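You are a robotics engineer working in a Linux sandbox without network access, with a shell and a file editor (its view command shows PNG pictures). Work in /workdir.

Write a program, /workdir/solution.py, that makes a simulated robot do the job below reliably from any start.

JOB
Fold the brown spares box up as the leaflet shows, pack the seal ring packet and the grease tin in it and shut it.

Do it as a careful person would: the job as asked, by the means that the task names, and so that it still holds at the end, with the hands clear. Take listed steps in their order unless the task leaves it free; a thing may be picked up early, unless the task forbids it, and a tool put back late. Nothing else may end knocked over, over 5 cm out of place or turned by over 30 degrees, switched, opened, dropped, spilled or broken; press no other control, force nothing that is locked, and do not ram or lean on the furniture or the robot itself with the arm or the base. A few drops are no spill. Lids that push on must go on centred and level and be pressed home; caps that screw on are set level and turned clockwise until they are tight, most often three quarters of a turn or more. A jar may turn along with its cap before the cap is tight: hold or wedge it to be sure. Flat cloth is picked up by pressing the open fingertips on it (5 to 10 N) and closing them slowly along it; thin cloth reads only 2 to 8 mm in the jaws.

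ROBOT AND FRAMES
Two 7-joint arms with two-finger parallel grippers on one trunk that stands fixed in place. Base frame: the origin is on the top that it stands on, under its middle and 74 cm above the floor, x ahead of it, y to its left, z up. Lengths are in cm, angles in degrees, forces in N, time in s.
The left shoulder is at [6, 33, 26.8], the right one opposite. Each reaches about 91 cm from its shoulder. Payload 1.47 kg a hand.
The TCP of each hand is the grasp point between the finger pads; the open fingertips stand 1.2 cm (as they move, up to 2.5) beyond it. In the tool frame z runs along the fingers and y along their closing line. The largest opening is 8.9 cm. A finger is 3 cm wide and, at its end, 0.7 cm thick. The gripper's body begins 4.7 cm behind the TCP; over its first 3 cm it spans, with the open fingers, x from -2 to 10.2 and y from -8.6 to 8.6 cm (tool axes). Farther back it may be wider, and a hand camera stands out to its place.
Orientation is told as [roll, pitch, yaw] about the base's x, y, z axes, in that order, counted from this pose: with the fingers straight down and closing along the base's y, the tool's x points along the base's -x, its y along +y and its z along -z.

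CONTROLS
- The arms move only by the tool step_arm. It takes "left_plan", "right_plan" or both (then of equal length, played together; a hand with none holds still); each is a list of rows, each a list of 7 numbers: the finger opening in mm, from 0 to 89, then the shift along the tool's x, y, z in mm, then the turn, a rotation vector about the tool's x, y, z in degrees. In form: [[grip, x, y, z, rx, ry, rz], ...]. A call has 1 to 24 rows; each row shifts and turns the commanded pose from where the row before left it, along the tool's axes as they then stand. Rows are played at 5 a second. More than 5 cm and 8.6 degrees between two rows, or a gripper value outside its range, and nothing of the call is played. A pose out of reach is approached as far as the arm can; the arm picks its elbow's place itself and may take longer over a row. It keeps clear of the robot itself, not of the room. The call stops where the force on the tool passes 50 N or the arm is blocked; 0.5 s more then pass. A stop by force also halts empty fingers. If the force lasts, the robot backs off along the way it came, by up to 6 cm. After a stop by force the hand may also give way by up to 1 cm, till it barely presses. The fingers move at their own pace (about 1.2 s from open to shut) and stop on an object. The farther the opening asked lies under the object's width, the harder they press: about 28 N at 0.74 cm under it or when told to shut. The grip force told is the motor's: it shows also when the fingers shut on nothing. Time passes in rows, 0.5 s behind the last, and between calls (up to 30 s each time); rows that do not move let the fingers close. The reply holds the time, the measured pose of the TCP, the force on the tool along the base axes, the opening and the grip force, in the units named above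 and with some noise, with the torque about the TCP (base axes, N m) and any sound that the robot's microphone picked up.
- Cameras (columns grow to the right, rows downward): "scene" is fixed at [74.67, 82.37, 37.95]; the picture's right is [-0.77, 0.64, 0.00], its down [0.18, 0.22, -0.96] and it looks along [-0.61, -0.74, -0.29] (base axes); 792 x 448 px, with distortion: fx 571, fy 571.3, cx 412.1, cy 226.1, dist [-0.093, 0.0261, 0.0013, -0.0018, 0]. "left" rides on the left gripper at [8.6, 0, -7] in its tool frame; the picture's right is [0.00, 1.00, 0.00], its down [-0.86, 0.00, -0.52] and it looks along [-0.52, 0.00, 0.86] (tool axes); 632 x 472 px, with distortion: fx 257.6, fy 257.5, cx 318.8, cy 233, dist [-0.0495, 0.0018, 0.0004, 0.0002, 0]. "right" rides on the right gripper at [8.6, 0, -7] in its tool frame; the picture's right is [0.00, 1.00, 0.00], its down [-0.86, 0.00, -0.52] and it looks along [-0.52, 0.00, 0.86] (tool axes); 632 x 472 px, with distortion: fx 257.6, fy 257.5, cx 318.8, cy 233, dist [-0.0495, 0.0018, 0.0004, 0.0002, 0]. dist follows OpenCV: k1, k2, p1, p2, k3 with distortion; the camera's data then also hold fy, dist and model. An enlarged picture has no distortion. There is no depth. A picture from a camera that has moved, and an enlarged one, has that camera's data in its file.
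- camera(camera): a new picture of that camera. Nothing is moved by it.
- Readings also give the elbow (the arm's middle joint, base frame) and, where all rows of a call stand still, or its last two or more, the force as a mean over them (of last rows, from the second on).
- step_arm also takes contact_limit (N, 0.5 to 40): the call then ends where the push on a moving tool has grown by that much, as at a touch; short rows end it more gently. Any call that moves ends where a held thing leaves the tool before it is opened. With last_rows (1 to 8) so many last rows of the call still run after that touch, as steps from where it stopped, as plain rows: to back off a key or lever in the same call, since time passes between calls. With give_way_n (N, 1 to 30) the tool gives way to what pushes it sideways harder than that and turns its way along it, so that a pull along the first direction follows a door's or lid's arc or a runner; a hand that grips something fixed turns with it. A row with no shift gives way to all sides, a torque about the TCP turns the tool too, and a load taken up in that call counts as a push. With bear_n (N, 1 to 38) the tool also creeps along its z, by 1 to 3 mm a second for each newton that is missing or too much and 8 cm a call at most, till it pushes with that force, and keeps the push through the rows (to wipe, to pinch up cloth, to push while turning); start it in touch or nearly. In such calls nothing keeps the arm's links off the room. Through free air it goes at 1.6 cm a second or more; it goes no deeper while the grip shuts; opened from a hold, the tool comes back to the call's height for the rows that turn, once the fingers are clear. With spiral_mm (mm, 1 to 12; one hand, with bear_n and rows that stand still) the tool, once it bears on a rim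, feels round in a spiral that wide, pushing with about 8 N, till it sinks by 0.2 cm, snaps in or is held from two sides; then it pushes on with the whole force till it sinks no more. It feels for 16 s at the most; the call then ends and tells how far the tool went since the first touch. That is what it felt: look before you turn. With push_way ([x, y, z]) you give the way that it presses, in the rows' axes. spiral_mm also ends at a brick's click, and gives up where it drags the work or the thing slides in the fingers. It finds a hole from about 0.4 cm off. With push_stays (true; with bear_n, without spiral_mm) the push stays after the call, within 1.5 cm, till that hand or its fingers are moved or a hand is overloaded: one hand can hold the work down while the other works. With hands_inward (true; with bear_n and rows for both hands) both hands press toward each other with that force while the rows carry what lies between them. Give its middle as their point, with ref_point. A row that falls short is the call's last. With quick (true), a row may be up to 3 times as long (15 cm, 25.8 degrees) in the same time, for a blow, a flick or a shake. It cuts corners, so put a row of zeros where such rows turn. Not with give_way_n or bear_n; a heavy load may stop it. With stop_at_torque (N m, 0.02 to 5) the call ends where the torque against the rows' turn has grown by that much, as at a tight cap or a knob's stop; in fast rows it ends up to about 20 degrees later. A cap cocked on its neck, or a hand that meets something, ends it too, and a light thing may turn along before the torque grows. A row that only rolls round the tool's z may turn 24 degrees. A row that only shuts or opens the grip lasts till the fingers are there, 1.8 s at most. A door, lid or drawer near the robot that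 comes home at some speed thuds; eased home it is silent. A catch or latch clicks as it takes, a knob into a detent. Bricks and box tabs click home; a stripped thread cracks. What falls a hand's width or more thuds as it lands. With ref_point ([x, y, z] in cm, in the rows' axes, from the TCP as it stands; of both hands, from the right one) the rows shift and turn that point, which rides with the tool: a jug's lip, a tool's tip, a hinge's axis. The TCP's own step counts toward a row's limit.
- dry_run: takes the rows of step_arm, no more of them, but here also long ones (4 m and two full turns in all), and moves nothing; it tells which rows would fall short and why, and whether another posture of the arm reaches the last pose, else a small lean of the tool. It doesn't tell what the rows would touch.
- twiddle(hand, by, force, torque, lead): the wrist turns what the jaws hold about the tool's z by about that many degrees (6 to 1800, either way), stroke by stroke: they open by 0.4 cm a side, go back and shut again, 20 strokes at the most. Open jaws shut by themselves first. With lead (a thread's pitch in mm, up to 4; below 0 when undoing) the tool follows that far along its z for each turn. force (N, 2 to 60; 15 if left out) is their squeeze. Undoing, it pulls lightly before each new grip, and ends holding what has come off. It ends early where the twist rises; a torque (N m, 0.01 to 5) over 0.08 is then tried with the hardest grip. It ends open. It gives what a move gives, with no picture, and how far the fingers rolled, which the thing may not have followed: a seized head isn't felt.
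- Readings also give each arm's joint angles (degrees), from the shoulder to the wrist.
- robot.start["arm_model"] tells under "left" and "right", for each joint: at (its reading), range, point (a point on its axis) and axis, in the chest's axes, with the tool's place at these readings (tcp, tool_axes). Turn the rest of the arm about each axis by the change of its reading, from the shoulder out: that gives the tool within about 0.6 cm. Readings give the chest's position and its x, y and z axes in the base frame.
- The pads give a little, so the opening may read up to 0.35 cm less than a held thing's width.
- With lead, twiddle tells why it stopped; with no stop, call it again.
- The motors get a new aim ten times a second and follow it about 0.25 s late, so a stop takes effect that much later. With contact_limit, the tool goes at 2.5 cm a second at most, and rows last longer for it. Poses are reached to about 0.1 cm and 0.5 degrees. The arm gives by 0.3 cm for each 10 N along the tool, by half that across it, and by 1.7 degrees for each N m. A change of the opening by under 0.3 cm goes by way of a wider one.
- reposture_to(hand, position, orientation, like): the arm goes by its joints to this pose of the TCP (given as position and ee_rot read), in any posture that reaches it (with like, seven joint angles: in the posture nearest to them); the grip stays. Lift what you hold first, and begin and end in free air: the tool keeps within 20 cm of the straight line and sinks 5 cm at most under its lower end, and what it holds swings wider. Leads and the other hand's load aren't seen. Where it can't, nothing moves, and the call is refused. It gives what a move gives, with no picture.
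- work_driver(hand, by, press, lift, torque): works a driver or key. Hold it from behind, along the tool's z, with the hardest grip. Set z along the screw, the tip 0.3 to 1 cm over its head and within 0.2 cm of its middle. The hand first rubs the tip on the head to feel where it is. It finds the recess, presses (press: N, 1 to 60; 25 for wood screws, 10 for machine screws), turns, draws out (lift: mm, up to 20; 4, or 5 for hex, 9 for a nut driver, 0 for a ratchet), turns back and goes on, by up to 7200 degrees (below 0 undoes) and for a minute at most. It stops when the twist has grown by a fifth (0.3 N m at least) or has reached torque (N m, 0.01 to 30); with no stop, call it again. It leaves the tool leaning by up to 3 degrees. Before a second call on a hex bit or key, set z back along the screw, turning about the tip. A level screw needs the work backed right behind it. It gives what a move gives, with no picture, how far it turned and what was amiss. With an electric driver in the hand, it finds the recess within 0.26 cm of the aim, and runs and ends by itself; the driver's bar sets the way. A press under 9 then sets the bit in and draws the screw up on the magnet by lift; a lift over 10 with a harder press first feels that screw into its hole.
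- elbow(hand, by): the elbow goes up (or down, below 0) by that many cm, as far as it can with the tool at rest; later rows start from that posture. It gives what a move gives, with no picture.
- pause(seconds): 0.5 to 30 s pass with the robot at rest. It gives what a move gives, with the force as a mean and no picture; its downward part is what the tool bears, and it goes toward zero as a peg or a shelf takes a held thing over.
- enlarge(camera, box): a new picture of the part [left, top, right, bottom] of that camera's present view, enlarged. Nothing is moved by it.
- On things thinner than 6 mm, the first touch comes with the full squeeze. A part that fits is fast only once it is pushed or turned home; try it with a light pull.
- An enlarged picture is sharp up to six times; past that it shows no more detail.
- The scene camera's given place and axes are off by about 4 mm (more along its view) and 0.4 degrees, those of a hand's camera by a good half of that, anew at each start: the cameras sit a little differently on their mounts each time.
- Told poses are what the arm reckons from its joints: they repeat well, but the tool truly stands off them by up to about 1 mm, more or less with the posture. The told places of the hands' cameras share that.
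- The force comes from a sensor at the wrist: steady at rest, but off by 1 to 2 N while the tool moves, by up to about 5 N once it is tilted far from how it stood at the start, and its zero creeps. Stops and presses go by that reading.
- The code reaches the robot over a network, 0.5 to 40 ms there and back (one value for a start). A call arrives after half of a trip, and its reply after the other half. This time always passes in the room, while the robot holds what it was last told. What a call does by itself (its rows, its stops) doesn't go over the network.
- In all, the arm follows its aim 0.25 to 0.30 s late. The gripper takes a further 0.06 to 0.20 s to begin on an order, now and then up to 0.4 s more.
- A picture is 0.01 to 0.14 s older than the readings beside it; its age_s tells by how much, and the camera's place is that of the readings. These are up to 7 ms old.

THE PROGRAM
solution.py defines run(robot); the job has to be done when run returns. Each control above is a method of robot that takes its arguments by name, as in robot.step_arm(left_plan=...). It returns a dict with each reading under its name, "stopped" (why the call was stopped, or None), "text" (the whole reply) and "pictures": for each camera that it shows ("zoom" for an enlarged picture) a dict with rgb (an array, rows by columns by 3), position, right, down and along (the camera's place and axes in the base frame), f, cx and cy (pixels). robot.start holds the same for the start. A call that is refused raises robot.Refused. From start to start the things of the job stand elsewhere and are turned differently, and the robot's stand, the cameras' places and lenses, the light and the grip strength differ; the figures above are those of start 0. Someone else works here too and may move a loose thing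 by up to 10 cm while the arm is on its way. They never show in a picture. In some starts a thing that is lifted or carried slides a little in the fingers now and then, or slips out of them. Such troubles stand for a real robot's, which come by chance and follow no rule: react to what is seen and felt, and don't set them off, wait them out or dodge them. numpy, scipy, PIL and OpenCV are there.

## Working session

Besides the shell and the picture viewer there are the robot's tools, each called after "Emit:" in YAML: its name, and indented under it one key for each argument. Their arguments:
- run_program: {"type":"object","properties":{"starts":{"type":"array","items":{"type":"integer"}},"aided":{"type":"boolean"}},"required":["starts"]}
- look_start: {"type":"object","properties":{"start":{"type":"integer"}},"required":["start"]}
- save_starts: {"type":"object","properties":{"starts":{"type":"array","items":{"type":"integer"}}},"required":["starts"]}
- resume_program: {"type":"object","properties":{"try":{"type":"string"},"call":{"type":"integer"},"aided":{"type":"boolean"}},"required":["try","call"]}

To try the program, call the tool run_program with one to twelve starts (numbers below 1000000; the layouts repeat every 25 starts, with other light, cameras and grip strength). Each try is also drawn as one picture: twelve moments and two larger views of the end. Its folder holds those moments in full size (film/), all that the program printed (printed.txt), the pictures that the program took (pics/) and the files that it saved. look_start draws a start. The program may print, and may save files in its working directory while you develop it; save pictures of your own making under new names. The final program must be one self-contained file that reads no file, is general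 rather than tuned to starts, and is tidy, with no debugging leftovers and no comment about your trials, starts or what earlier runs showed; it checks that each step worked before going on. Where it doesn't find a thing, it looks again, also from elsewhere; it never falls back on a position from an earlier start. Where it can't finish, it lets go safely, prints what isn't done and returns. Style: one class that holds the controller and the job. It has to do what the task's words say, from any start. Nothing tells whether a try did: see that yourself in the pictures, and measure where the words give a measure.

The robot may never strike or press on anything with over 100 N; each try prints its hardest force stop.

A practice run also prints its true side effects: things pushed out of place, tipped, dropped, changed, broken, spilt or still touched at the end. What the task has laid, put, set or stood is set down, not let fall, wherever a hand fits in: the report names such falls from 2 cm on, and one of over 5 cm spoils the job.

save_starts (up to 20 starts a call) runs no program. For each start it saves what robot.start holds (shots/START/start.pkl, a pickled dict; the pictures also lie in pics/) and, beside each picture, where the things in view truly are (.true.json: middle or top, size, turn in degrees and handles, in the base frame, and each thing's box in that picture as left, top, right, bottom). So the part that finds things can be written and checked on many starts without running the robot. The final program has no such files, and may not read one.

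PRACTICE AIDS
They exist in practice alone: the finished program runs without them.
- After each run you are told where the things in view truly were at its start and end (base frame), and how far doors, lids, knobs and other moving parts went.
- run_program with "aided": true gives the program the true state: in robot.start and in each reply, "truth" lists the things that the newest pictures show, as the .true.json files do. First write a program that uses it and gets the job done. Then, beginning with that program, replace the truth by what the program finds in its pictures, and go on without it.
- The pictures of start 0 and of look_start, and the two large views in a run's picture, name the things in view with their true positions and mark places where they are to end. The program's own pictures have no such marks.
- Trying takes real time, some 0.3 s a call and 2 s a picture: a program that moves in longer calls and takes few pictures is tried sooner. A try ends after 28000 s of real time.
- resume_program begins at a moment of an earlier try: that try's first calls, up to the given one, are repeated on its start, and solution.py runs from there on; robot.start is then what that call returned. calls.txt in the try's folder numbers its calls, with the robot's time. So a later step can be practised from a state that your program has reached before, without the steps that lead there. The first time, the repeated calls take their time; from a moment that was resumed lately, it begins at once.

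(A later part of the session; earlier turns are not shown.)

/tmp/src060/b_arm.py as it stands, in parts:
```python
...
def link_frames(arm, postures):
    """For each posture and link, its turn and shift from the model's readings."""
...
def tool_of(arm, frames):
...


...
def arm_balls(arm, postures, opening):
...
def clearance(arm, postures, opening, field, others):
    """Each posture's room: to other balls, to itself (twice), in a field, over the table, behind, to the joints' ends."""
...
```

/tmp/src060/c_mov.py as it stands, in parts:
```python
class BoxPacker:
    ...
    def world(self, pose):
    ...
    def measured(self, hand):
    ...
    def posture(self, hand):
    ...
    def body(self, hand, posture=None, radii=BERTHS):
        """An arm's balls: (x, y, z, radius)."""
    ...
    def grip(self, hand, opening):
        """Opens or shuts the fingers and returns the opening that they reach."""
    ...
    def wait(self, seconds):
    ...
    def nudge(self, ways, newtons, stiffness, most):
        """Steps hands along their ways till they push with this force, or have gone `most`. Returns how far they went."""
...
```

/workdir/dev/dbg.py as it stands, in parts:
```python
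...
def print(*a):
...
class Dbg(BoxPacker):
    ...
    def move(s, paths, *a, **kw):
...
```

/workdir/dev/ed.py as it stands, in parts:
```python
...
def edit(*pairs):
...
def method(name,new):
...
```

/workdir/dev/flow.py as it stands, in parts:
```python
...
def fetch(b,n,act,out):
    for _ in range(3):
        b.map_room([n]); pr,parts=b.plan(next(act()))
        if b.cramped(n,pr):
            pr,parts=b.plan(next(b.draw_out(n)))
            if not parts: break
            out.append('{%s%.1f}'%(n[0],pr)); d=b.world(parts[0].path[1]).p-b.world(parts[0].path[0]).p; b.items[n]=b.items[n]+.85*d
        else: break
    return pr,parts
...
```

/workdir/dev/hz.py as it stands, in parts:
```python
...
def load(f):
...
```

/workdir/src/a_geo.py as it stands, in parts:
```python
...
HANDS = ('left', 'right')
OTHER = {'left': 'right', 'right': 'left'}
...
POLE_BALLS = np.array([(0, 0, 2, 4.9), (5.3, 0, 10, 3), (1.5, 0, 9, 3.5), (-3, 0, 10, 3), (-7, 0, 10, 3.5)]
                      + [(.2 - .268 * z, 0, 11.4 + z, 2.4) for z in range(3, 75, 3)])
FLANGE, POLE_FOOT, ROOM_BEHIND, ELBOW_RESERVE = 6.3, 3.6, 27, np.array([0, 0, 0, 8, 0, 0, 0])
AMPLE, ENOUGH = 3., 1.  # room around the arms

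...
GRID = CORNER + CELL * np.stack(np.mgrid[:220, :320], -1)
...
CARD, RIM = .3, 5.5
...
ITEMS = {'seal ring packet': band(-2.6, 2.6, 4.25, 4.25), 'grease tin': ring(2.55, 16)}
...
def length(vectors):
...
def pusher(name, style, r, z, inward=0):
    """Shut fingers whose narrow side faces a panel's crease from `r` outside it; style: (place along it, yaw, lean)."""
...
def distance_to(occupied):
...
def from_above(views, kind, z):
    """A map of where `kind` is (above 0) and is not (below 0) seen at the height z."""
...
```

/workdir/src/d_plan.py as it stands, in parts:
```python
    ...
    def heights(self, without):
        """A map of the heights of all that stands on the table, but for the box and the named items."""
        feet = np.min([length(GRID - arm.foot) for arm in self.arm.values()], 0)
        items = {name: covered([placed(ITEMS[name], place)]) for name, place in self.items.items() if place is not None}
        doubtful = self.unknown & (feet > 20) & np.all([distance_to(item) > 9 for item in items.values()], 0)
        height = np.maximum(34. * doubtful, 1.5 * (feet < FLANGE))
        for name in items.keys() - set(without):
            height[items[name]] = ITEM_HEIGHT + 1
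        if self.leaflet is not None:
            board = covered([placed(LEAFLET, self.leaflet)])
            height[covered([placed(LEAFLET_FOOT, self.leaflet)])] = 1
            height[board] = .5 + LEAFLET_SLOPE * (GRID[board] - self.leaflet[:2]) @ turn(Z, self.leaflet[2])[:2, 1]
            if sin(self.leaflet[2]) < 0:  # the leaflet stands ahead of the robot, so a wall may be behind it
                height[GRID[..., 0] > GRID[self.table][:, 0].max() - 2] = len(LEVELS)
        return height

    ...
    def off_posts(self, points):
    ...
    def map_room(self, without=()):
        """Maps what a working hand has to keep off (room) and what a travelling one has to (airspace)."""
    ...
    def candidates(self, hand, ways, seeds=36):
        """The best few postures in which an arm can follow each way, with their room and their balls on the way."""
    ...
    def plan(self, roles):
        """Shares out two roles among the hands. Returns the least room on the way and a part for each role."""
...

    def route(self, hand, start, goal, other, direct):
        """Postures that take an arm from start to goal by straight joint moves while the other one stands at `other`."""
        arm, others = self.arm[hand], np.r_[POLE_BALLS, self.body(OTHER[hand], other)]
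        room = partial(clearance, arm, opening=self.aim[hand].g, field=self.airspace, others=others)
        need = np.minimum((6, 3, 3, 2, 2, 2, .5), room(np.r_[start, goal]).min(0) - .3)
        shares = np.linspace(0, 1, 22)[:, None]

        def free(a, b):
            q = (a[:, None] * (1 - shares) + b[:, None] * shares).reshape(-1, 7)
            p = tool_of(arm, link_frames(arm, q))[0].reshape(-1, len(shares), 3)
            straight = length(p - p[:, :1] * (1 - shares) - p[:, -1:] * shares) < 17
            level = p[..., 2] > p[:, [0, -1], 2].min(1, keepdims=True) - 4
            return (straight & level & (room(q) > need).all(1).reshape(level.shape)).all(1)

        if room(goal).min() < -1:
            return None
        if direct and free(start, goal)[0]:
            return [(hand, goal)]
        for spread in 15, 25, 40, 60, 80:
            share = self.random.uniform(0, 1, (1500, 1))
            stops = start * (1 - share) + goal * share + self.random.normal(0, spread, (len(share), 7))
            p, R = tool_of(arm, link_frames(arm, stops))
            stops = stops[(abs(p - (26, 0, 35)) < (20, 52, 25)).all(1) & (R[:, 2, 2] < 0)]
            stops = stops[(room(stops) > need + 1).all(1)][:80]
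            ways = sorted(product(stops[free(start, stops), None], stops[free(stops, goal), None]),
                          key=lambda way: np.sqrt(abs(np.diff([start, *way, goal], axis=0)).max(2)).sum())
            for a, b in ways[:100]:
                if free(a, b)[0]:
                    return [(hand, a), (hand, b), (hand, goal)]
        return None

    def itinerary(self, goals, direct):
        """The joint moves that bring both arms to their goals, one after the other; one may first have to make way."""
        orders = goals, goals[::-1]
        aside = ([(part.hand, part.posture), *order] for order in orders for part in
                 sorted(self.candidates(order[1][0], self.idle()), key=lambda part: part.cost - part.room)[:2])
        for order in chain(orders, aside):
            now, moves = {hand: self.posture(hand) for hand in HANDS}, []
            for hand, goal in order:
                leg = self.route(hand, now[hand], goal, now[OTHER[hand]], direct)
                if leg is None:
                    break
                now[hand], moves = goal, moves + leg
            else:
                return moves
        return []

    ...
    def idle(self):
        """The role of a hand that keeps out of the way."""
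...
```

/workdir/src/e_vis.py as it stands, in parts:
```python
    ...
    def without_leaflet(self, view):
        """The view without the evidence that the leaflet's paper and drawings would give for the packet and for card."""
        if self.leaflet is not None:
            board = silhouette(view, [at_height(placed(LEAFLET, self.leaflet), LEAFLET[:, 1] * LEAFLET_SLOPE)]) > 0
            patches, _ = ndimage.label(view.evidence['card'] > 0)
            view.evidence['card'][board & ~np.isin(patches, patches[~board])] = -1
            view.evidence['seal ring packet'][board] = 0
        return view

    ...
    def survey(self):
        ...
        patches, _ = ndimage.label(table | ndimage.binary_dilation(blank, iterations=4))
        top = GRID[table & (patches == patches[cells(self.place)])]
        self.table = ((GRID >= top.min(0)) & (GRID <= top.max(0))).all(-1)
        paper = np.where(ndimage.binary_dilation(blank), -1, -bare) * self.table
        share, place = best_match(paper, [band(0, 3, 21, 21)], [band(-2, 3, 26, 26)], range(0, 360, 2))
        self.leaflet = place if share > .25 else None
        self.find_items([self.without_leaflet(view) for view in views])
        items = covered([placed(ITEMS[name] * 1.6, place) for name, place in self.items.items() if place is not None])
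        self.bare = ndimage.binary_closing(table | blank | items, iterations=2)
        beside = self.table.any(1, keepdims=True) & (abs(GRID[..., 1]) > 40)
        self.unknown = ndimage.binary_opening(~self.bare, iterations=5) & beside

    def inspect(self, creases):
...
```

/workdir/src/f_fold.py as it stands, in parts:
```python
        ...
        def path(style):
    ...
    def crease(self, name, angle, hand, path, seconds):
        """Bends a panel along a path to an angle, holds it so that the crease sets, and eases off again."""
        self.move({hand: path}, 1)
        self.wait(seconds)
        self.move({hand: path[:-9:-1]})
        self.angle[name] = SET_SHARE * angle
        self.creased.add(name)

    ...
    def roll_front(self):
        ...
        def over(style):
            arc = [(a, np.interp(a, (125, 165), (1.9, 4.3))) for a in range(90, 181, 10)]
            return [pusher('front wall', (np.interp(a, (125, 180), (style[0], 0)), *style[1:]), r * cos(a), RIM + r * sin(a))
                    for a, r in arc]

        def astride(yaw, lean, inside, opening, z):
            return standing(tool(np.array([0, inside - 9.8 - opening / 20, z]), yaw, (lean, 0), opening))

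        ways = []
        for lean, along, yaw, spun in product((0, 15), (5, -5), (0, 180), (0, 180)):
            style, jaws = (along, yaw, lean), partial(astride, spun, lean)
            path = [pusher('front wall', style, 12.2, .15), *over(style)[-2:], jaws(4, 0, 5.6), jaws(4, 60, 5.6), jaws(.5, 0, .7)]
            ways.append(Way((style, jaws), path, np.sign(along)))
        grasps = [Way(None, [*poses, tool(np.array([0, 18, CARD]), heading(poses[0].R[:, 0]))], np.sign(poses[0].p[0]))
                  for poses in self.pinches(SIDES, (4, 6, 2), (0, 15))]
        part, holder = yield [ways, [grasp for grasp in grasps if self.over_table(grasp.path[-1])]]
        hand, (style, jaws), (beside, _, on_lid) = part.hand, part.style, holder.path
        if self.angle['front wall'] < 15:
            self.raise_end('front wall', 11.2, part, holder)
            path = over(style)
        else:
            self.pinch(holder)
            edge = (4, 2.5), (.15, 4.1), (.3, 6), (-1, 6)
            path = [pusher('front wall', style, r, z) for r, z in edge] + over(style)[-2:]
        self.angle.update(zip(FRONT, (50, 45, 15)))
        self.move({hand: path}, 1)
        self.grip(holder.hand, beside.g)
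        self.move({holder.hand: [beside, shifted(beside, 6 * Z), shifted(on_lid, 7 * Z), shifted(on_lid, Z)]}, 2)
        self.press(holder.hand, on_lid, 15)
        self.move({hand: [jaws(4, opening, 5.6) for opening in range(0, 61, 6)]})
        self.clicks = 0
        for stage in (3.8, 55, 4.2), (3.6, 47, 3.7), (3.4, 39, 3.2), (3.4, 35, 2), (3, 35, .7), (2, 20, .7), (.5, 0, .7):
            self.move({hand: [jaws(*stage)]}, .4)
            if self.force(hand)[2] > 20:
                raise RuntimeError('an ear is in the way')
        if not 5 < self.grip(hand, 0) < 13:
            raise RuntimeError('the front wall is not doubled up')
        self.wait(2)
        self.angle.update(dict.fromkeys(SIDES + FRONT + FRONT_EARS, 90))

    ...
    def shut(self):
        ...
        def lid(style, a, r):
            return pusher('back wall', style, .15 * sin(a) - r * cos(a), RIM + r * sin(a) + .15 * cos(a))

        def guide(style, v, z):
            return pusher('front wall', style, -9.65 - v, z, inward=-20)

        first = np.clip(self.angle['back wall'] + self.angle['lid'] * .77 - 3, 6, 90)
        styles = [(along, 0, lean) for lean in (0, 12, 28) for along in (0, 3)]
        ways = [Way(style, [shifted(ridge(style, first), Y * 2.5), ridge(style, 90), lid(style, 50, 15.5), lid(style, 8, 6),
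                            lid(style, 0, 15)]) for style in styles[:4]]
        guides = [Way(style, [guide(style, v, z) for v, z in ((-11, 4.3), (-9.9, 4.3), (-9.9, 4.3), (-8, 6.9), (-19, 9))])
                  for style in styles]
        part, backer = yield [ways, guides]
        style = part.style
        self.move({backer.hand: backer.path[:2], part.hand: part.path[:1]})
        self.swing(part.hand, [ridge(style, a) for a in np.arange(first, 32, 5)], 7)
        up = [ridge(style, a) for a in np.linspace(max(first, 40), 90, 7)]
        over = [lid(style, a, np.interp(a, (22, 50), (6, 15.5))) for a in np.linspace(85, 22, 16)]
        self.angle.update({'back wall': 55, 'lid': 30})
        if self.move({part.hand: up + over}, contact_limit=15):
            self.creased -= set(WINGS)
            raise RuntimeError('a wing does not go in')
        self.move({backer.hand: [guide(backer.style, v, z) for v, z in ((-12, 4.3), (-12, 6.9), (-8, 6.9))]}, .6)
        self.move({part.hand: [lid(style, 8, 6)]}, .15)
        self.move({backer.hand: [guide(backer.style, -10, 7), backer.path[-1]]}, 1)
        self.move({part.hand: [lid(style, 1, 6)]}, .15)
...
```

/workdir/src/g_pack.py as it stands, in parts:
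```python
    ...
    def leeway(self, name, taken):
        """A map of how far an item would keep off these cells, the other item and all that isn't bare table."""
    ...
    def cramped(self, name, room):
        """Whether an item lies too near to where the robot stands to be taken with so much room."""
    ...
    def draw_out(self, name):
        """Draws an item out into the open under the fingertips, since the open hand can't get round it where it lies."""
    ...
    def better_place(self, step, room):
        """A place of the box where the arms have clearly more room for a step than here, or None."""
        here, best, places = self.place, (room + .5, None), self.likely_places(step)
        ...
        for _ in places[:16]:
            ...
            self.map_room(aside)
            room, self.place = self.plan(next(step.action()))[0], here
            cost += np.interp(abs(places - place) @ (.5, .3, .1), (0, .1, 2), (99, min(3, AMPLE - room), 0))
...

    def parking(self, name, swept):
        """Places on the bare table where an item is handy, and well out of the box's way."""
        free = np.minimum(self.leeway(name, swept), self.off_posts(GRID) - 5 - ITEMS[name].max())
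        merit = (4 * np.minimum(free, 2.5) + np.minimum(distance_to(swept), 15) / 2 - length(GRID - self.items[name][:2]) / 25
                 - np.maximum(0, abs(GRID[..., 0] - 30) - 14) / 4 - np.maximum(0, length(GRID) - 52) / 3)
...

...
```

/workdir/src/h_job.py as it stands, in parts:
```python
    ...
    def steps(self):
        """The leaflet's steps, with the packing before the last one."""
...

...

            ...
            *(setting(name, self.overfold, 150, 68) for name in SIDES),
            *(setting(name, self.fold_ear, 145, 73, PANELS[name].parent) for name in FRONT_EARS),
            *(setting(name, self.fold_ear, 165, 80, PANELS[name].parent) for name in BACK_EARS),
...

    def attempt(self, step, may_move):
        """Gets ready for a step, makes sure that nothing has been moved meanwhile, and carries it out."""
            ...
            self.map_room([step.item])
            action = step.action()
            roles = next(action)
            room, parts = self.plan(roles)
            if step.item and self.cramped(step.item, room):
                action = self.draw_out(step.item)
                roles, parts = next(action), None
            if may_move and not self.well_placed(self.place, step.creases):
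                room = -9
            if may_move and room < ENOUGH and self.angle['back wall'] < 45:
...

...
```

View /tmp/a.png

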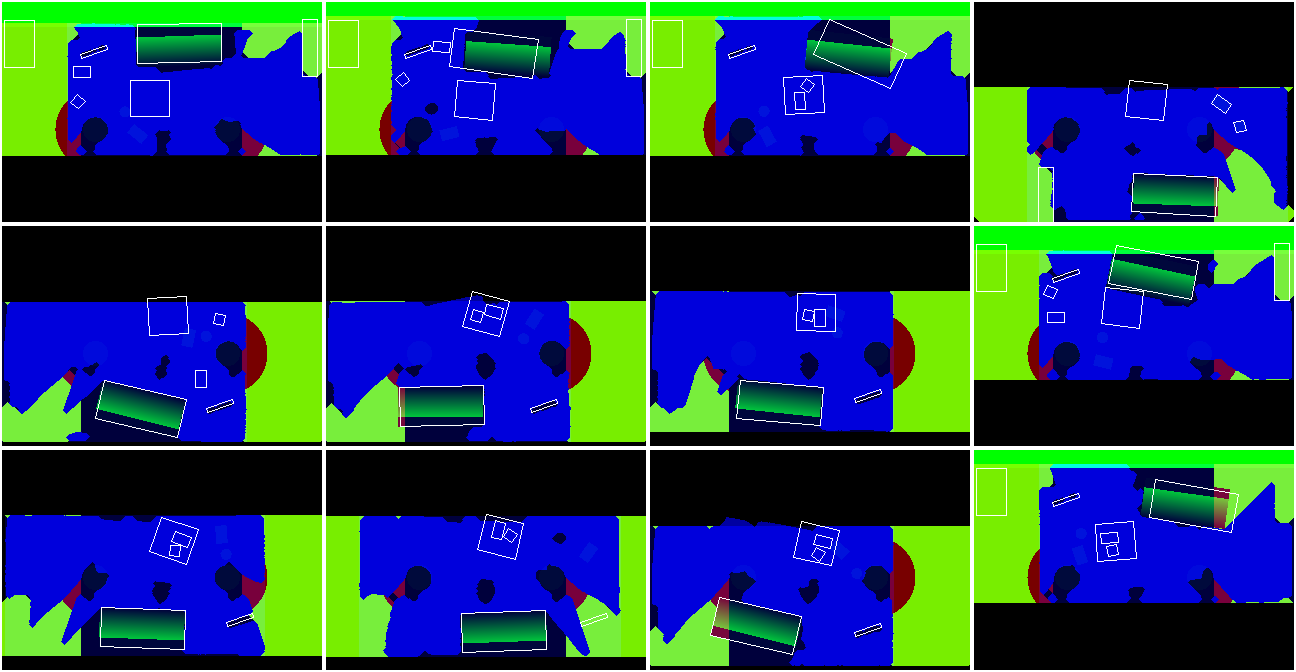

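```bash
cd /workdir; cat > dev/f <<'EOF'
#!/bin/bash
# dev/f run pattern nth lines
bash /workdir/dev/l $1 v | awk -v a="$2" '$0~a{c++} c>='$3'{print}' | cut -c1-170 | sed 's/^ *\. //' | head -$4
EOF
chmod +x dev/f; dev/f 065_start17 "#811" 1 26; dev/f 065_start17 "#1016" 1 40 | tail -n +14 | head -8; dev/f 065_start21 "SET THE GREASE" 1 12; sed -n 44,57p runs/065_start21/calls.txt | awk '{printf "%s:%s:%s ", $1,$2,substr($4,1,4)}'
```

```text
  #811 t1453 [25.2 2.9 173.8] err [-0.1 -0.1 -0.5] 
  room -0.5 [(r, (3, 0, 12)), (l, (3, 0, 0))]
823 l[-0.1 -0.3 -0.1] r[-0.7 0.8 2.3] [0.1 0.1 0.5]
824 r[0.5 1.5 0.7] FL=88 [0.1 0.1 0.5]
825 r[0.1 3.1 3.5] [0.1 0.1 0.5]
826 r[-0.5 3.5 4.5] FL=92 [0.1 0.1 0.5]
827 r[0.4 4.2 3.4] [0.1 0.1 0.5]
828 l[0. -2.5 0.] r[-0.5 5.7 3.9] [0.1 0.1 0.5]
829 l[0.3 -7.3 1.1] r[0.2 7.6 0.5] FL=88 [0.1 0.1 0.5]
830 l[-0.1 -9.9 2.] r[-0.4 10.4 1.5] FL=86 [0.1 0.1 0.5]
831 l[-0.1 -9.3 1.5] r[-0.8 8.6 1.2] [0.1 0.1 0.5]
832 l[-0. -9.3 1.6] r[-0.6 8.8 1.1] [0.1 0.1 0.5]
833 l[-0.1 -7.9 1.3] r[-0.5 6.5 0.7] FL=83 [0.1 0.1 0.5]
834 l[-0.2 -10.1 1.8] r[-0.5 10.8 2.4] [0.1 0.1 0.5]
835 l[-0.1 -9.9 1.7] r[-0.2 9.3 1.8] [0.1 0.1 0.5]
836 l[-0.3 -8.6 1.6] r[-0.5 7.8 1.8] [0.1 0.1 0.5]
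837 l[-0. -10.6 1.9] r[-0.7 11.7 3.7] [0.1 0.1 0.5]
838 l[-0.2 -9. 1.4] r[-0.8 7.5 2.5] [0.1 0.1 0.5]
839 l[0.1 -10.2 1.7] r[-0.7 13.4 5.9] L=4 [0.1 0.1 0.5]
840 l[0.2 -10.1 1.8] r[-0.1 8.8 3.7] [0.1 0.1 0.5]
841 l[-0.1 -8.6 1.4] r[-0.5 7.5 2.7] [0.1 0.1 0.5]
   STOP 842 step_arm stopped in row 16 (right hand): the force on the tool changed by as much as was asked; the commanded pose now l[0.2 1.2 0.8]z6.0 r[0.5 -2.7 1.8]z21.3
842 r[0.6 1.9 1.3] BW=69 L=56 FL=74 fBE=94 [0.3 0.2 1.1]
Trying to shut the lid: a wing does not go in.
  #850 t1518 [25.4 3.2 174.8] err [0. 0.1 -0.1] BW=8/58 L=15/20
FOLD THE FAR WING
1038 l[-0.4 -7.4 0.8] r[0.6 5.9 2.2] [0.1 0.1 0.]
1039 l[-0.5 -6.2 0.9] r[-0.5 6.2 3.] L=29 [0.1 0.1 0.]
1040 r[0.5 0.2 1.8] BW=90 L=67 FL=74 [0.3 0.1 1.8]
1041 l[0.2 -2. 0.] r[-0.5 4. 6.7] L=65 FL=95 [0.3 0.1 1.8]
1042 l[0.1 -2.4 -2.3] r[-1.1 2.3 8.9] L=78 FL=114 [0.3 0.1 1.8]
1043 l[0.4 -0.1 0.] L=82 FL=95 [0.3 0.1 1.8]
1044 r[-0.3 0.2 1.9] L=90 FL=90 [0.3 0.1 1.8]
1045 r[-0. -0.3 0.8] BW=88 FL=88 [0.3 0.1 1.8]
SET THE GREASE TIN ASIDE
  room 1.7 [(l, array([-32.1, -25. , -19.])), (r)]
49 l[0.2 -0.5 0.9] g76.2 [-0.1 -0. 0.3]
50 l[-0. -0.4 0.7] g50.7 [-0.1 -0. 0.3]
51 l[-0.1 -0.2 0.] g50.7 [-0.1 -0. 0.3]
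52 l[0.3 -0.1 -0.1] g50.7 [-0.1 -0. 0.3]
53 l[-0.3 0.2 0.8] g50.7 [-0.1 -0. 0.3]
54 l[-0.3 0. 0.7] g63.6 [-0.1 -0. 0.3]
  #56 t103 [17.2 14.6 19.] err [0.1 0. -0.3] 
Trying to raise the sides: the box is not in sight.
  #64 t149 [17.1 14.7 19.] err [0. 0.1 -0.3] 
RAISE THE SIDES
44:82.5:came 45:82.5:came 46:85.9:step 47:85.9:came 48:86.0:came 49:87.2:step 50:89.1:step 51:93.1:step 52:96.4:step 53:99.0:step 54:100.2:step 55:101.7:step 56:103.2:step 57:136.2:repo 
```

```bash
cd /workdir; rm -rf /tmp/src065; cp -r src /tmp/src065; python3 - <<'EOF'
exec(open('dev/ed.py').read())
method('route','''
    def route(self, hand, start, goal, other, direct):
        """Postures that take an arm from start to goal by straight joint moves while the other one stands at `other`."""
        arm, others, ends = self.arm[hand], np.r_[POLE_BALLS, self.body(OTHER[hand], other)], np.r_[start, goal]
        room = partial(clearance, arm, opening=self.aim[hand].g, field=self.airspace, others=others)
        at_ends, shares = room(ends), np.linspace(0, 1, 22)[:, None]

        def spare(q):
            """The room beyond what is needed. Near an end that is tight itself, less is needed."""
            near_ends = (at_ends - .5 + abs(q[:, None] - ends).max(2, keepdims=True) / 25).min(1)
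            return (room(q) - np.minimum(TRAVEL_ROOM, near_ends)).min(1)

        def free(a, b):
            q = (a[:, None] * (1 - shares) + b[:, None] * shares).reshape(-1, 7)
            p = tool_of(arm, link_frames(arm, q))[0].reshape(-1, len(shares), 3)
            straight = length(p - p[:, :1] * (1 - shares) - p[:, -1:] * shares) < 17
            level = p[..., 2] > p[:, [0, -1], 2].min(1, keepdims=True) - 4
            return (straight & level & (spare(q) > 0).reshape(level.shape)).all(1)

        if at_ends[1].min() < -1:
            return None
        if direct and free(start, goal)[0]:
            return [(hand, goal)]
        trees = [start], [goal]  # the ways that lead out from either end
        for spread in 15, 25, 40, 25, 60, 40, 80, 60:
            share = self.random.uniform(-.2, 1.2, (1500, 1)).clip(0, 1)
            stops = start * (1 - share) + goal * share + self.random.normal(0, spread, (len(share), 7))
            p, R = tool_of(arm, link_frames(arm, stops))
            stops = stops[(abs(p - (24, 0, 37)) < (26, 55, 27)).all(1) & (R[:, 2, 2] < 0)]
            stops = stops[spare(stops) > .5][:80]
            for tree in trees:
                tips = np.array([way[-1] for way in tree])
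                nearest = (abs(stops[:, None] - tips).max(2) + [25 * len(way) for way in tree]).argmin(1)
                tree += [np.r_[tree[nearest[k]], [stops[k]]] for k in np.flatnonzero(free(tips[nearest], stops))]
            pairs = sorted(product(*trees), key=lambda pair: abs(pair[0][-1] - pair[1][-1]).max())[:100]
            joined = free(*np.array([(a[-1], b[-1]) for a, b in pairs]).transpose(1, 0, 2))
            ways = [np.r_[a, b[::-1]] for (a, b), fits in zip(pairs, joined) if fits and len(a) + len(b) > 2]
            if ways:
                way = min(ways, key=lambda way: np.sqrt(abs(np.diff(way, axis=0)).max(1)).sum())
                return [(hand, posture) for posture in way[1:, None]]
        return None
''')
edit("AMPLE, ENOUGH = 3., 1.  # room around the arms","AMPLE, ENOUGH = 3., 1.                  # room around a working arm\nTRAVEL_ROOM = 6, 3, 3, 3, 2, 2, .5       # room around a travelling arm, in the order of clearance()",
"key=lambda part: part.cost - part.room)[:2])","key=lambda part: part.cost - part.room)[:8:2])",
"np.maximum(34. * doubtful, 1.5 * (feet < FLANGE))","np.maximum(np.where(self.table, 34, 15) * doubtful, 1.5 * (feet < FLANGE))",
"""        self.bare = ndimage.binary_closing(table | blank | items, iterations=2)
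""","""        things, _ = ndimage.label(~(table | ndimage.binary_dilation(blank, iterations=3) | items))
        self.bare = (things == 0) | (np.bincount(things.ravel())[things] < 20)
""",
"""            if step.item and self.cramped(step.item, room):
                action = self.draw_out(step.item)
                roles, parts = next(action), None
""","""            if step.item and self.cramped(step.item, room):
                drawing = self.prepare(self.draw_out(step.item))
                if drawing[0] > min(room, 0):
                    room, action, roles, parts = drawing
""",
"""            action = step.action()
            roles = next(action)
            room, parts = self.plan(roles)
""","""            room, action, roles, parts = self.prepare(step.action())
""",
"""    def attempt(self, step, may_move):""",'''    def prepare(self, action):
        """Plans an action. Returns the room for it, the action as it waits for its parts, its roles and the parts."""
        roles = next(action)
        room, parts = self.plan(roles)
        return room, action, roles, parts

    def attempt(self, step, may_move):''',
"room, self.place = self.plan(next(step.action()))[0], here","room, self.place = self.prepare(step.action())[0], here",
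"""        free = np.minimum(self.leeway(name, swept), self.off_posts(GRID) - 5 - ITEMS[name].max())
""","""        off_tall = np.minimum(self.off_posts(GRID), distance_to(self.heights(ITEMS) > RIM))
        free = np.minimum(self.leeway(name, swept), off_tall - 5 - ITEMS[name].max())
""",
"self.fold_ear, 145, 73","self.fold_ear, 153, 76",
"np.interp(a, (22, 50), (6, 15.5))","np.interp(a, (22, 48, 65, 85), (6, 16.5, 16.5, 15.5))","lid(style, 50, 15.5)","lid(style, 50, 16.5)",
"""            arc = [(a, np.interp(a, (125, 165), (1.9, 4.3))) for a in range(90, 181, 10)]
""","""            arc = [(a, 1.9) for a in range(90, 171, 10)] + [(173, 2), (180, 4.3)]
""",
"*over(style)[-2:], jaws(4, 0, 5.6)","*over(style)[-2:], jaws(4, 0, 5.6)",
"""            path = over(style)
""","""            path = over(style)[:-2]
""",
"""            path = [pusher('front wall', style, r, z) for r, z in edge] + over(style)[-2:]
""","""            path = [pusher('front wall', (0, *style[1:]), r, z) for r, z in edge]
""",
"(.3, 6), (-1, 6)","(.1, 5.9), (-.6, 6.1), (-1.9, 5.9)",
"""        self.move({hand: path}, 1)
        self.grip(holder.hand, beside.g)
""","""        for pose in path: self.move({hand: [pose]}, 1)
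        self.nudge({hand: -Z}, 25, 30, 1)
        print('height', self.measured(hand).p[2] - over(style)[-1].p[2])
        self.wait(3)
        self.move({hand: over(style)[-2:]}, 1)
        self.grip(holder.hand, beside.g)
""",
"""        if not 5 < self.grip(hand, 0) < 13:
            raise RuntimeError('the front wall is not doubled up')
""","""        for _ in range(3):
            if 5 < self.grip(hand, 0) < 11:
                break
            self.grip(hand, self.measured(hand).g + 4)
        else:
            raise RuntimeError('the front wall is not doubled up')
""")
EOF
bash dev/mk 2 runs/065_start7/s330.st
cat > dev/routes.py <<'EOF'
import sys; sys.path.insert(0,'/workdir/dev')
from hz import *
for f in sys.argv[1:]:
    b=load('/workdir/runs/'+f+'.st'); s=next(s for s in b.steps() if not s.done()); b.map_room([s.item]); roles=next(s.action()); out=[]
    for k in range(4):
        r,parts=b.plan(roles); t=time.time()
        for p in parts or (): b.aim[p.hand]=b.aim[p.hand]._replace(g=p.path[0].g)
        out.append('%.1f:%d:%.1fs'%(r,len(b.itinerary([(p.hand,p.posture) for p in parts],True)) if parts else -1,time.time()-t))
    print(f,s.label,*out,flush=True)
EOF
python3 dev/routes.py 065_start9/s731 065_start15/s623 065_start17/s811 065_start13/s780 065_start0/s706 063_start20/s154 065_start11/s518
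```

```text
065_start9/s731 fold the flap 2.1:0:10.7s 1.4:0:12.7s 2.8:0:10.8s 1.2:0:12.8s
065_start15/s623 pack the seal ring packet 0.4:6:0.4s 0.2:4:0.2s 0.3:4:0.2s 0.5:6:0.4s
065_start17/s811 shut the lid -5.3:0:2.9s -0.3:6:1.9s -0.8:4:0.3s -0.8:6:0.7s
065_start13/s780 shut the lid -0.2:6:0.8s 0.6:5:0.5s -0.1:10:4.4s 0.4:10:6.1s
065_start0/s706 shut the lid 1.8:6:0.3s 1.8:4:0.2s 0.5:2:0.0s 0.9:4:0.3s
063_start20/s154 fold the far front ear 2.8:6:0.4s 2.8:6:0.4s 2.8:4:0.2s 2.8:6:0.4s
065_start11/s518 fold the near back ear 0.5:4:0.2s 1.5:6:0.5s 1.3:4:0.2s 0.6:4:0.3s
```

Emit:
resume_program:
  try: "065_start7"
  call: 330
  aided: true

```text
start 7: the program ran to its end; ended at 699 s after 93 calls; force stops 2, the hardest at 50 N; side effects: none; picture: runs/066_start7/film.png
truly, at the start (base frame, cm): brown spares box middle [13.4, 16.4, 0.2], turned 2.0 degrees; seal ring packet middle [13.9, -13.6, 0.9], turned 168.0 degrees; brown spares box inside top [13.4, 16.5, 0.3], turned 2.0 degrees; grease tin middle [14.7, -22.1, 0.9], turned -174.0 degrees; brown spares box right side middle [25.2, 16.7, 0.2], turned to 0.0 degrees (shut 90.0, open 0.0); brown spares box right front ear middle [25.6, 4.5, 0.2], turned to -0.0 degrees (shut 90.0, open 0.0); brown spares box right back ear middle [24.8, 29.0, 0.2], turned to 0.0 degrees (shut 90.0, open 0.0); brown spares box front wall middle [13.8, 4.0, 0.2], turned to -0.0 degrees (shut 90.0, open 0.0); brown spares box wall top middle [13.9, 1.0, 0.2], turned to -0.0 degrees (shut 90.0, open 0.0); brown spares box inner wall middle [14.0, -1.9, 0.2], turned to -0.0 degrees (shut 90.0, open 0.0); brown spares box back wall middle [13.0, 28.7, 0.2], turned to -0.0 degrees (shut 90.0, open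 0.0); brown spares box right lid wing middle [23.4, 41.2, 0.2], turned to 0.0 degrees (shut 90.0, open 0.0)
truly, at the end (base frame, cm): brown spares box middle [21.5, -4.8, 0.2], turned 25.0 degrees; seal ring packet middle [-6.4, -19.5, 0.9], turned -180.0 degrees; brown spares box inside top [21.4, -4.6, 0.3], turned 25.0 degrees; grease tin middle [22.6, -29.8, 0.9], turned 176.0 degrees; brown spares box left front ear middle [18.1, -19.7, 2.9], turned to 16.9 degrees (shut 90.0, open 0.0); brown spares box left side middle [12.2, -9.1, 2.6], turned to 67.0 degrees (shut 90.0, open 0.0); brown spares box left back ear middle [6.8, 1.9, 2.5], turned to -6.2 degrees (shut 90.0, open 0.0); brown spares box lid middle [11.3, 17.1, 0.2], turned to 0.0 degrees (shut 90.0, open 0.0); brown spares box left lid wing middle [1.4, 12.9, 0.2], turned to 0.1 degrees (shut 90.0, open 0.0); brown spares box back wall middle [16.3, 6.4, 0.2], turned to -0.0 degrees (shut 90.0, open 0.0); brown spares box right back ear middle [24.7, 10.3, 2.8], turned to 2.9 degrees (shut 90.0, open 0.0); brown spares box front wall middle [26.7, -15.9, 0.2], turned to -0.0 degrees (shut 90.0, open 0.0); brown spares box inner wall middle [29.1, -21.1, 1.3], turned to -1.2 degrees (shut 90.0, open 0.0); brown spares box wall top middle [27.9, -18.6, 0.3], turned to 20.7 degrees (shut 90.0, open 0.0); brown spares box lid flap middle [6.5, 27.4, 0.2], turned to 0.1 degrees (shut 90.0, open 0.0); brown spares box right lid wing middle [20.9, 22.0, 0.2], turned to 1.3 degrees (shut 90.0, open 0.0)
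truly, parts that move: brown spares box right side turns from 90 (shut) to 0 (open) degrees: 0 at the start, 0 to 143.8 on the way, 84 at the end; brown spares box right front ear turns from 90 (shut) to 0 (open) degrees: -0 at the start, -20.9 to 0.2 on the way, -7.2 at the end; brown spares box right back ear turns from 90 (shut) to 0 (open) degrees: 0 at the start, -20.9 to 2.9 on the way, 2.9 at the end; brown spares box front wall turns from 90 (shut) to 0 (open) degrees: -0 at the start, -0.5 to 1.3 on the way, -0 at the end; brown spares box wall top turns from 90 (shut) to 0 (open) degrees: -0 at the start, -0 to 20.7 on the way, 20.7 at the end; brown spares box inner wall turns from 90 (shut) to 0 (open) degrees: -0 at the start, -1.3 to 1.1 on the way, -1.2 at the end; brown spares box back wall turns from 90 (shut) to 0 (open) degrees: -0 at the start, -0.3 to 0.3 on the way, -0 at the end; brown spares box right lid wing turns from 90 (shut) to 0 (open) degrees: 0 at the start, 0 to 1.4 on the way, 1.3 at the end
```

```bash
cd /workdir; bash dev/l 063_start20 | grep -B1 "ROLL" | cut -c1-100; cat > /tmp/t3.py <<'EOF'
import sys; sys.path.insert(0,'/workdir/dev')
from hz import *
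b=load('/workdir/runs/065_start9/s731.st'); s=next(s for s in b.steps() if not s.done()); b.map_room([s.item]); roles=next(s.action())
r,parts=b.plan(roles); G={p.hand:p.posture for p in parts}
for p in parts: b.aim[p.hand]=b.aim[p.hand]._replace(g=p.path[0].g)
for h in HANDS:
    o=OTHER[h]
    print(h,b.posture(h),G[h],b.measured(h).p,tool_of(b.arm[h],link_frames(b.arm[h],G[h]))[0])
    for name,other in ('now',b.posture(o)),('goal',G[o]):
        others=np.r_[POLE_BALLS,b.body(o,other)]
        print(' other at',name,*clearance(b.arm[h],np.r_[b.posture(h),G[h]],b.aim[h].g,b.airspace,others),len(b.route(h,b.posture(h),G[h],other,True) or ()))
    for c in sorted(b.candidates(h,b.idle()),key=lambda p:p.cost-p.room)[:8:2]:
        print(' idle',b.world(c.path[0]).p,c.posture,len(b.route(h,b.posture(h),c.posture,b.posture(o),True) or ()),len(b.route(o,b.posture(o),G[o],c.posture,True) or ()),len(b.route(h,c.posture,G[h],G[o],True) or ()))
print(b.arm['right'].limits)
EOF
python3 /tmp/t3.py | sed 's/  */ /g'
```

```text
  #265 t445 [23.9 -5.8 -18.9] err [-0.2 -0. -0.3] fS=80/79 nS=77/77
ROLL THE FRONT WALL OVER
left [[ 55.6 -29.3 -14.8 130.4 3.1 89.2 -137.1]] [[ 46.4 1.5 14.1 118. 9.4 47.8 145. ]] [26.3 13. 30.1] [[ 30. -13.8 23.6]]
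 other at now [13.4 21.2 17.9 12.3 22.5 16.4 9. ] [-1.6 23.1 33.5 3.3 22.5 20.1 7. ] 0
 other at goal [19.4 21.2 17.9 12.3 22.5 16.4 9. ] [ 4.6 23.1 33.5 3.3 22.5 20.1 7. ] 1
 idle [27. 32. 33.2] [[ 44.9 -60.2 -21.5 139.4 -18.8 98.5 -149.1]] 1 0 1
 idle [27. 32. 33.2] [[ 26.5 -55.5 -12.8 140.2 -10.6 94.5 18.3]] 1 0 1
 idle [27. 32. 33.2] [[-23.6 -56. 14.3 140.1 11.8 95. -14.5]] 1 0 1
 idle [27. 32. 33.2] [[-47.6 -63.2 24.8 138.9 22.4 101.1 -31.4]] 1 0 1
right [[-71.6 -58.4 59.8 113.2 43.5 115.1 160.9]] [[ 78.4 -40.5 -59. 158.7 136.6 -54. -34.4]] [ 36.3 -16. 30.1] [[ 24.6 -34.1 10.6]]
 other at now [ 5.1 16.2 11.2 3.3 22.5 19.8 3. ] [23.2 5.6 5.6 2.8 15.1 16.6 3.1] 0
 other at goal [-1.6 16.2 11.2 3.3 22.5 19.8 3. ] [ 4.6 5.6 5.6 2.8 15.1 16.6 3.1] 0
 idle [ 27. -32. 33.2] [[ -5.7 -53.7 4.7 140.6 3.8 93. -2.8]] 0 1 3
 idle [ 27. -32. 33.2] [[-74.9 89.9 151.2 133.4 -38.6 129.4 78.2]] 3 1 0
 idle [ 27. -32. 33.2] [[ 7. -53.5 -2.4 140.6 -1.9 92.9 95.4]] 0 1 4
 idle [ 27. -32. 33.2] [[-19.3 -55.2 11.9 140.3 9.8 94.3 78.4]] 0 1 4
[[-175. -116. -175. -3. -175. -95. -175.]
 [ 175. 118. 175. 181. 175. 178. 175.]]
```

```bash
cd /workdir; python3 - <<'EOF'
exec(open('dev/ed.py').read())
edit("""            share = self.random.uniform(-.2, 1.2, (1500, 1)).clip(0, 1)
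            stops = start * (1 - share) + goal * share + self.random.normal(0, spread, (len(share), 7))
""","""            a, b = (self.random.choice([way[-1] for way in tree], 2000) for tree in trees)
            stops = self.random.normal(a + (b - a) * self.random.uniform(-.5, 1.5, (len(a), 1)).clip(0, 1), spread)
""","for spread in 15, 25, 40, 25, 60, 40, 80, 60:","for spread in 15, 25, 40, 25, 60, 25, 40, 25, 60, 25:")
EOF
python3 /tmp/t3.py | sed 's/  */ /g' | tail -9|head -7;  python3 dev/routes.py 065_start9/s731 065_start13/s780 065_start0/s706
```

```text
right [[-71.6 -58.4 59.8 113.2 43.5 115.1 160.9]] [[ 78.4 -40.5 -59. 158.7 136.6 -54. -34.4]] [ 36.3 -16. 30.1] [[ 24.6 -34.1 10.6]]
 other at now [ 5.1 16.2 11.2 3.3 22.5 19.8 3. ] [23.2 5.6 5.6 2.8 15.1 16.6 3.1] 0
 other at goal [-1.6 16.2 11.2 3.3 22.5 19.8 3. ] [ 4.6 5.6 5.6 2.8 15.1 16.6 3.1] 0
 idle [ 27. -32. 33.2] [[ 4.7 -53.4 -1.1 140.6 -0.9 92.8 4. ]] 0 1 4
 idle [ 27. -32. 33.2] [[ -73. 90.8 151.6 133.2 -38.8 130.7 -100.1]] 3 1 0
 idle [ 27. -32. 33.2] [[ 22.7 -54.9 -11. 140.3 -9. 94. 105.7]] 0 1 4
 idle [ 27. -32. 33.2] [[ 19.1 -54.4 -9. 140.4 -7.3 93.6 -76.6]] 0 1 4
065_start9/s731 fold the flap 2.1:0:23.9s 2.8:0:23.7s 1.1:0:28.8s 1.8:0:23.3s
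065_start13/s780 shut the lid -0.2:7:0.7s 0.7:4:0.5s -0.2:4:0.5s 0.5:8:0.7s
065_start0/s706 shut the lid 1.8:6:0.4s 1.8:6:0.4s 2.0:6:0.4s 0.5:2:0.0s
```

```bash
cd /workdir; cat > /tmp/t4.py <<'EOF'
import sys; sys.path.insert(0,'/workdir/dev')
from hz import *
b=load('/workdir/runs/065_start9/s731.st'); b.map_room(); h='right'
others=np.r_[POLE_BALLS,b.body('left')]
q=np.linspace(b.posture(h)[0],[-19.3,-55.2,11.9,140.3,9.8,94.3,78.4],7)
print(clearance(b.arm[h],q,0,b.airspace,others)); print(arm_balls(b.arm[h],q,0)[:,[13,15]].reshape(7,-1))
EOF
python3 /tmp/t4.py
```

```text
[[ 5.1 16.2 11.2  3.3 22.5 19.8  3. ]
 [ 3.8 16.5 10.9  2.3 22.5 15.8  6.5]
 [ 4.  17.  11.4  1.6 22.5 12.3  9.9]
 [ 5.8 17.7 12.3  1.1 22.5  9.4 11.1]
 [ 8.6 17.6 12.2  1.1 22.5  7.   9.9]
 [12.1 17.4 12.5  1.6 22.5  5.4  8.8]
 [13.5 16.9 12.5  2.5 22.5  4.4  7.7]]
[[  2.9  -9.2  44.3  -0.2 -14.4  51. ]
 [ -0.8 -10.6  45.1  -4.2 -16.4  51.1]
 [ -4.3 -12.6  45.7  -7.7 -19.   51. ]
 [ -7.3 -15.1  46.3 -10.6 -22.2  50.8]
 [ -9.9 -18.   46.9 -13.  -25.7  50.4]
 [-12.  -21.4  47.3 -14.6 -29.6  49.9]
 [-13.5 -25.   47.7 -15.6 -33.6  49.2]]
```

```bash
cd /workdir; python3 - <<'EOF'
exec(open('dev/ed.py').read())
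edit("""            view.evidence['seal ring packet'][board] = 0
""","""            view.evidence['seal ring packet'][board] = view.evidence['table'][board] = 0
""","""        self.unknown = ndimage.binary_opening(~self.bare, iterations=5) & beside
""","""        bulky = ndimage.binary_opening(~self.bare & (from_above(views, 'table', 0) < 0), iterations=5) & beside
        self.unknown = ndimage.binary_dilation(bulky, iterations=10, mask=~self.bare)
""",'''"""The view without the evidence that the leaflet's paper and drawings would give for the packet and for card."""''',
'''"""The view without the misleading evidence of the leaflet's paper and drawings."""''')
EOF
bash dev/mk "raise the sides"
```

```text
(no output)
```

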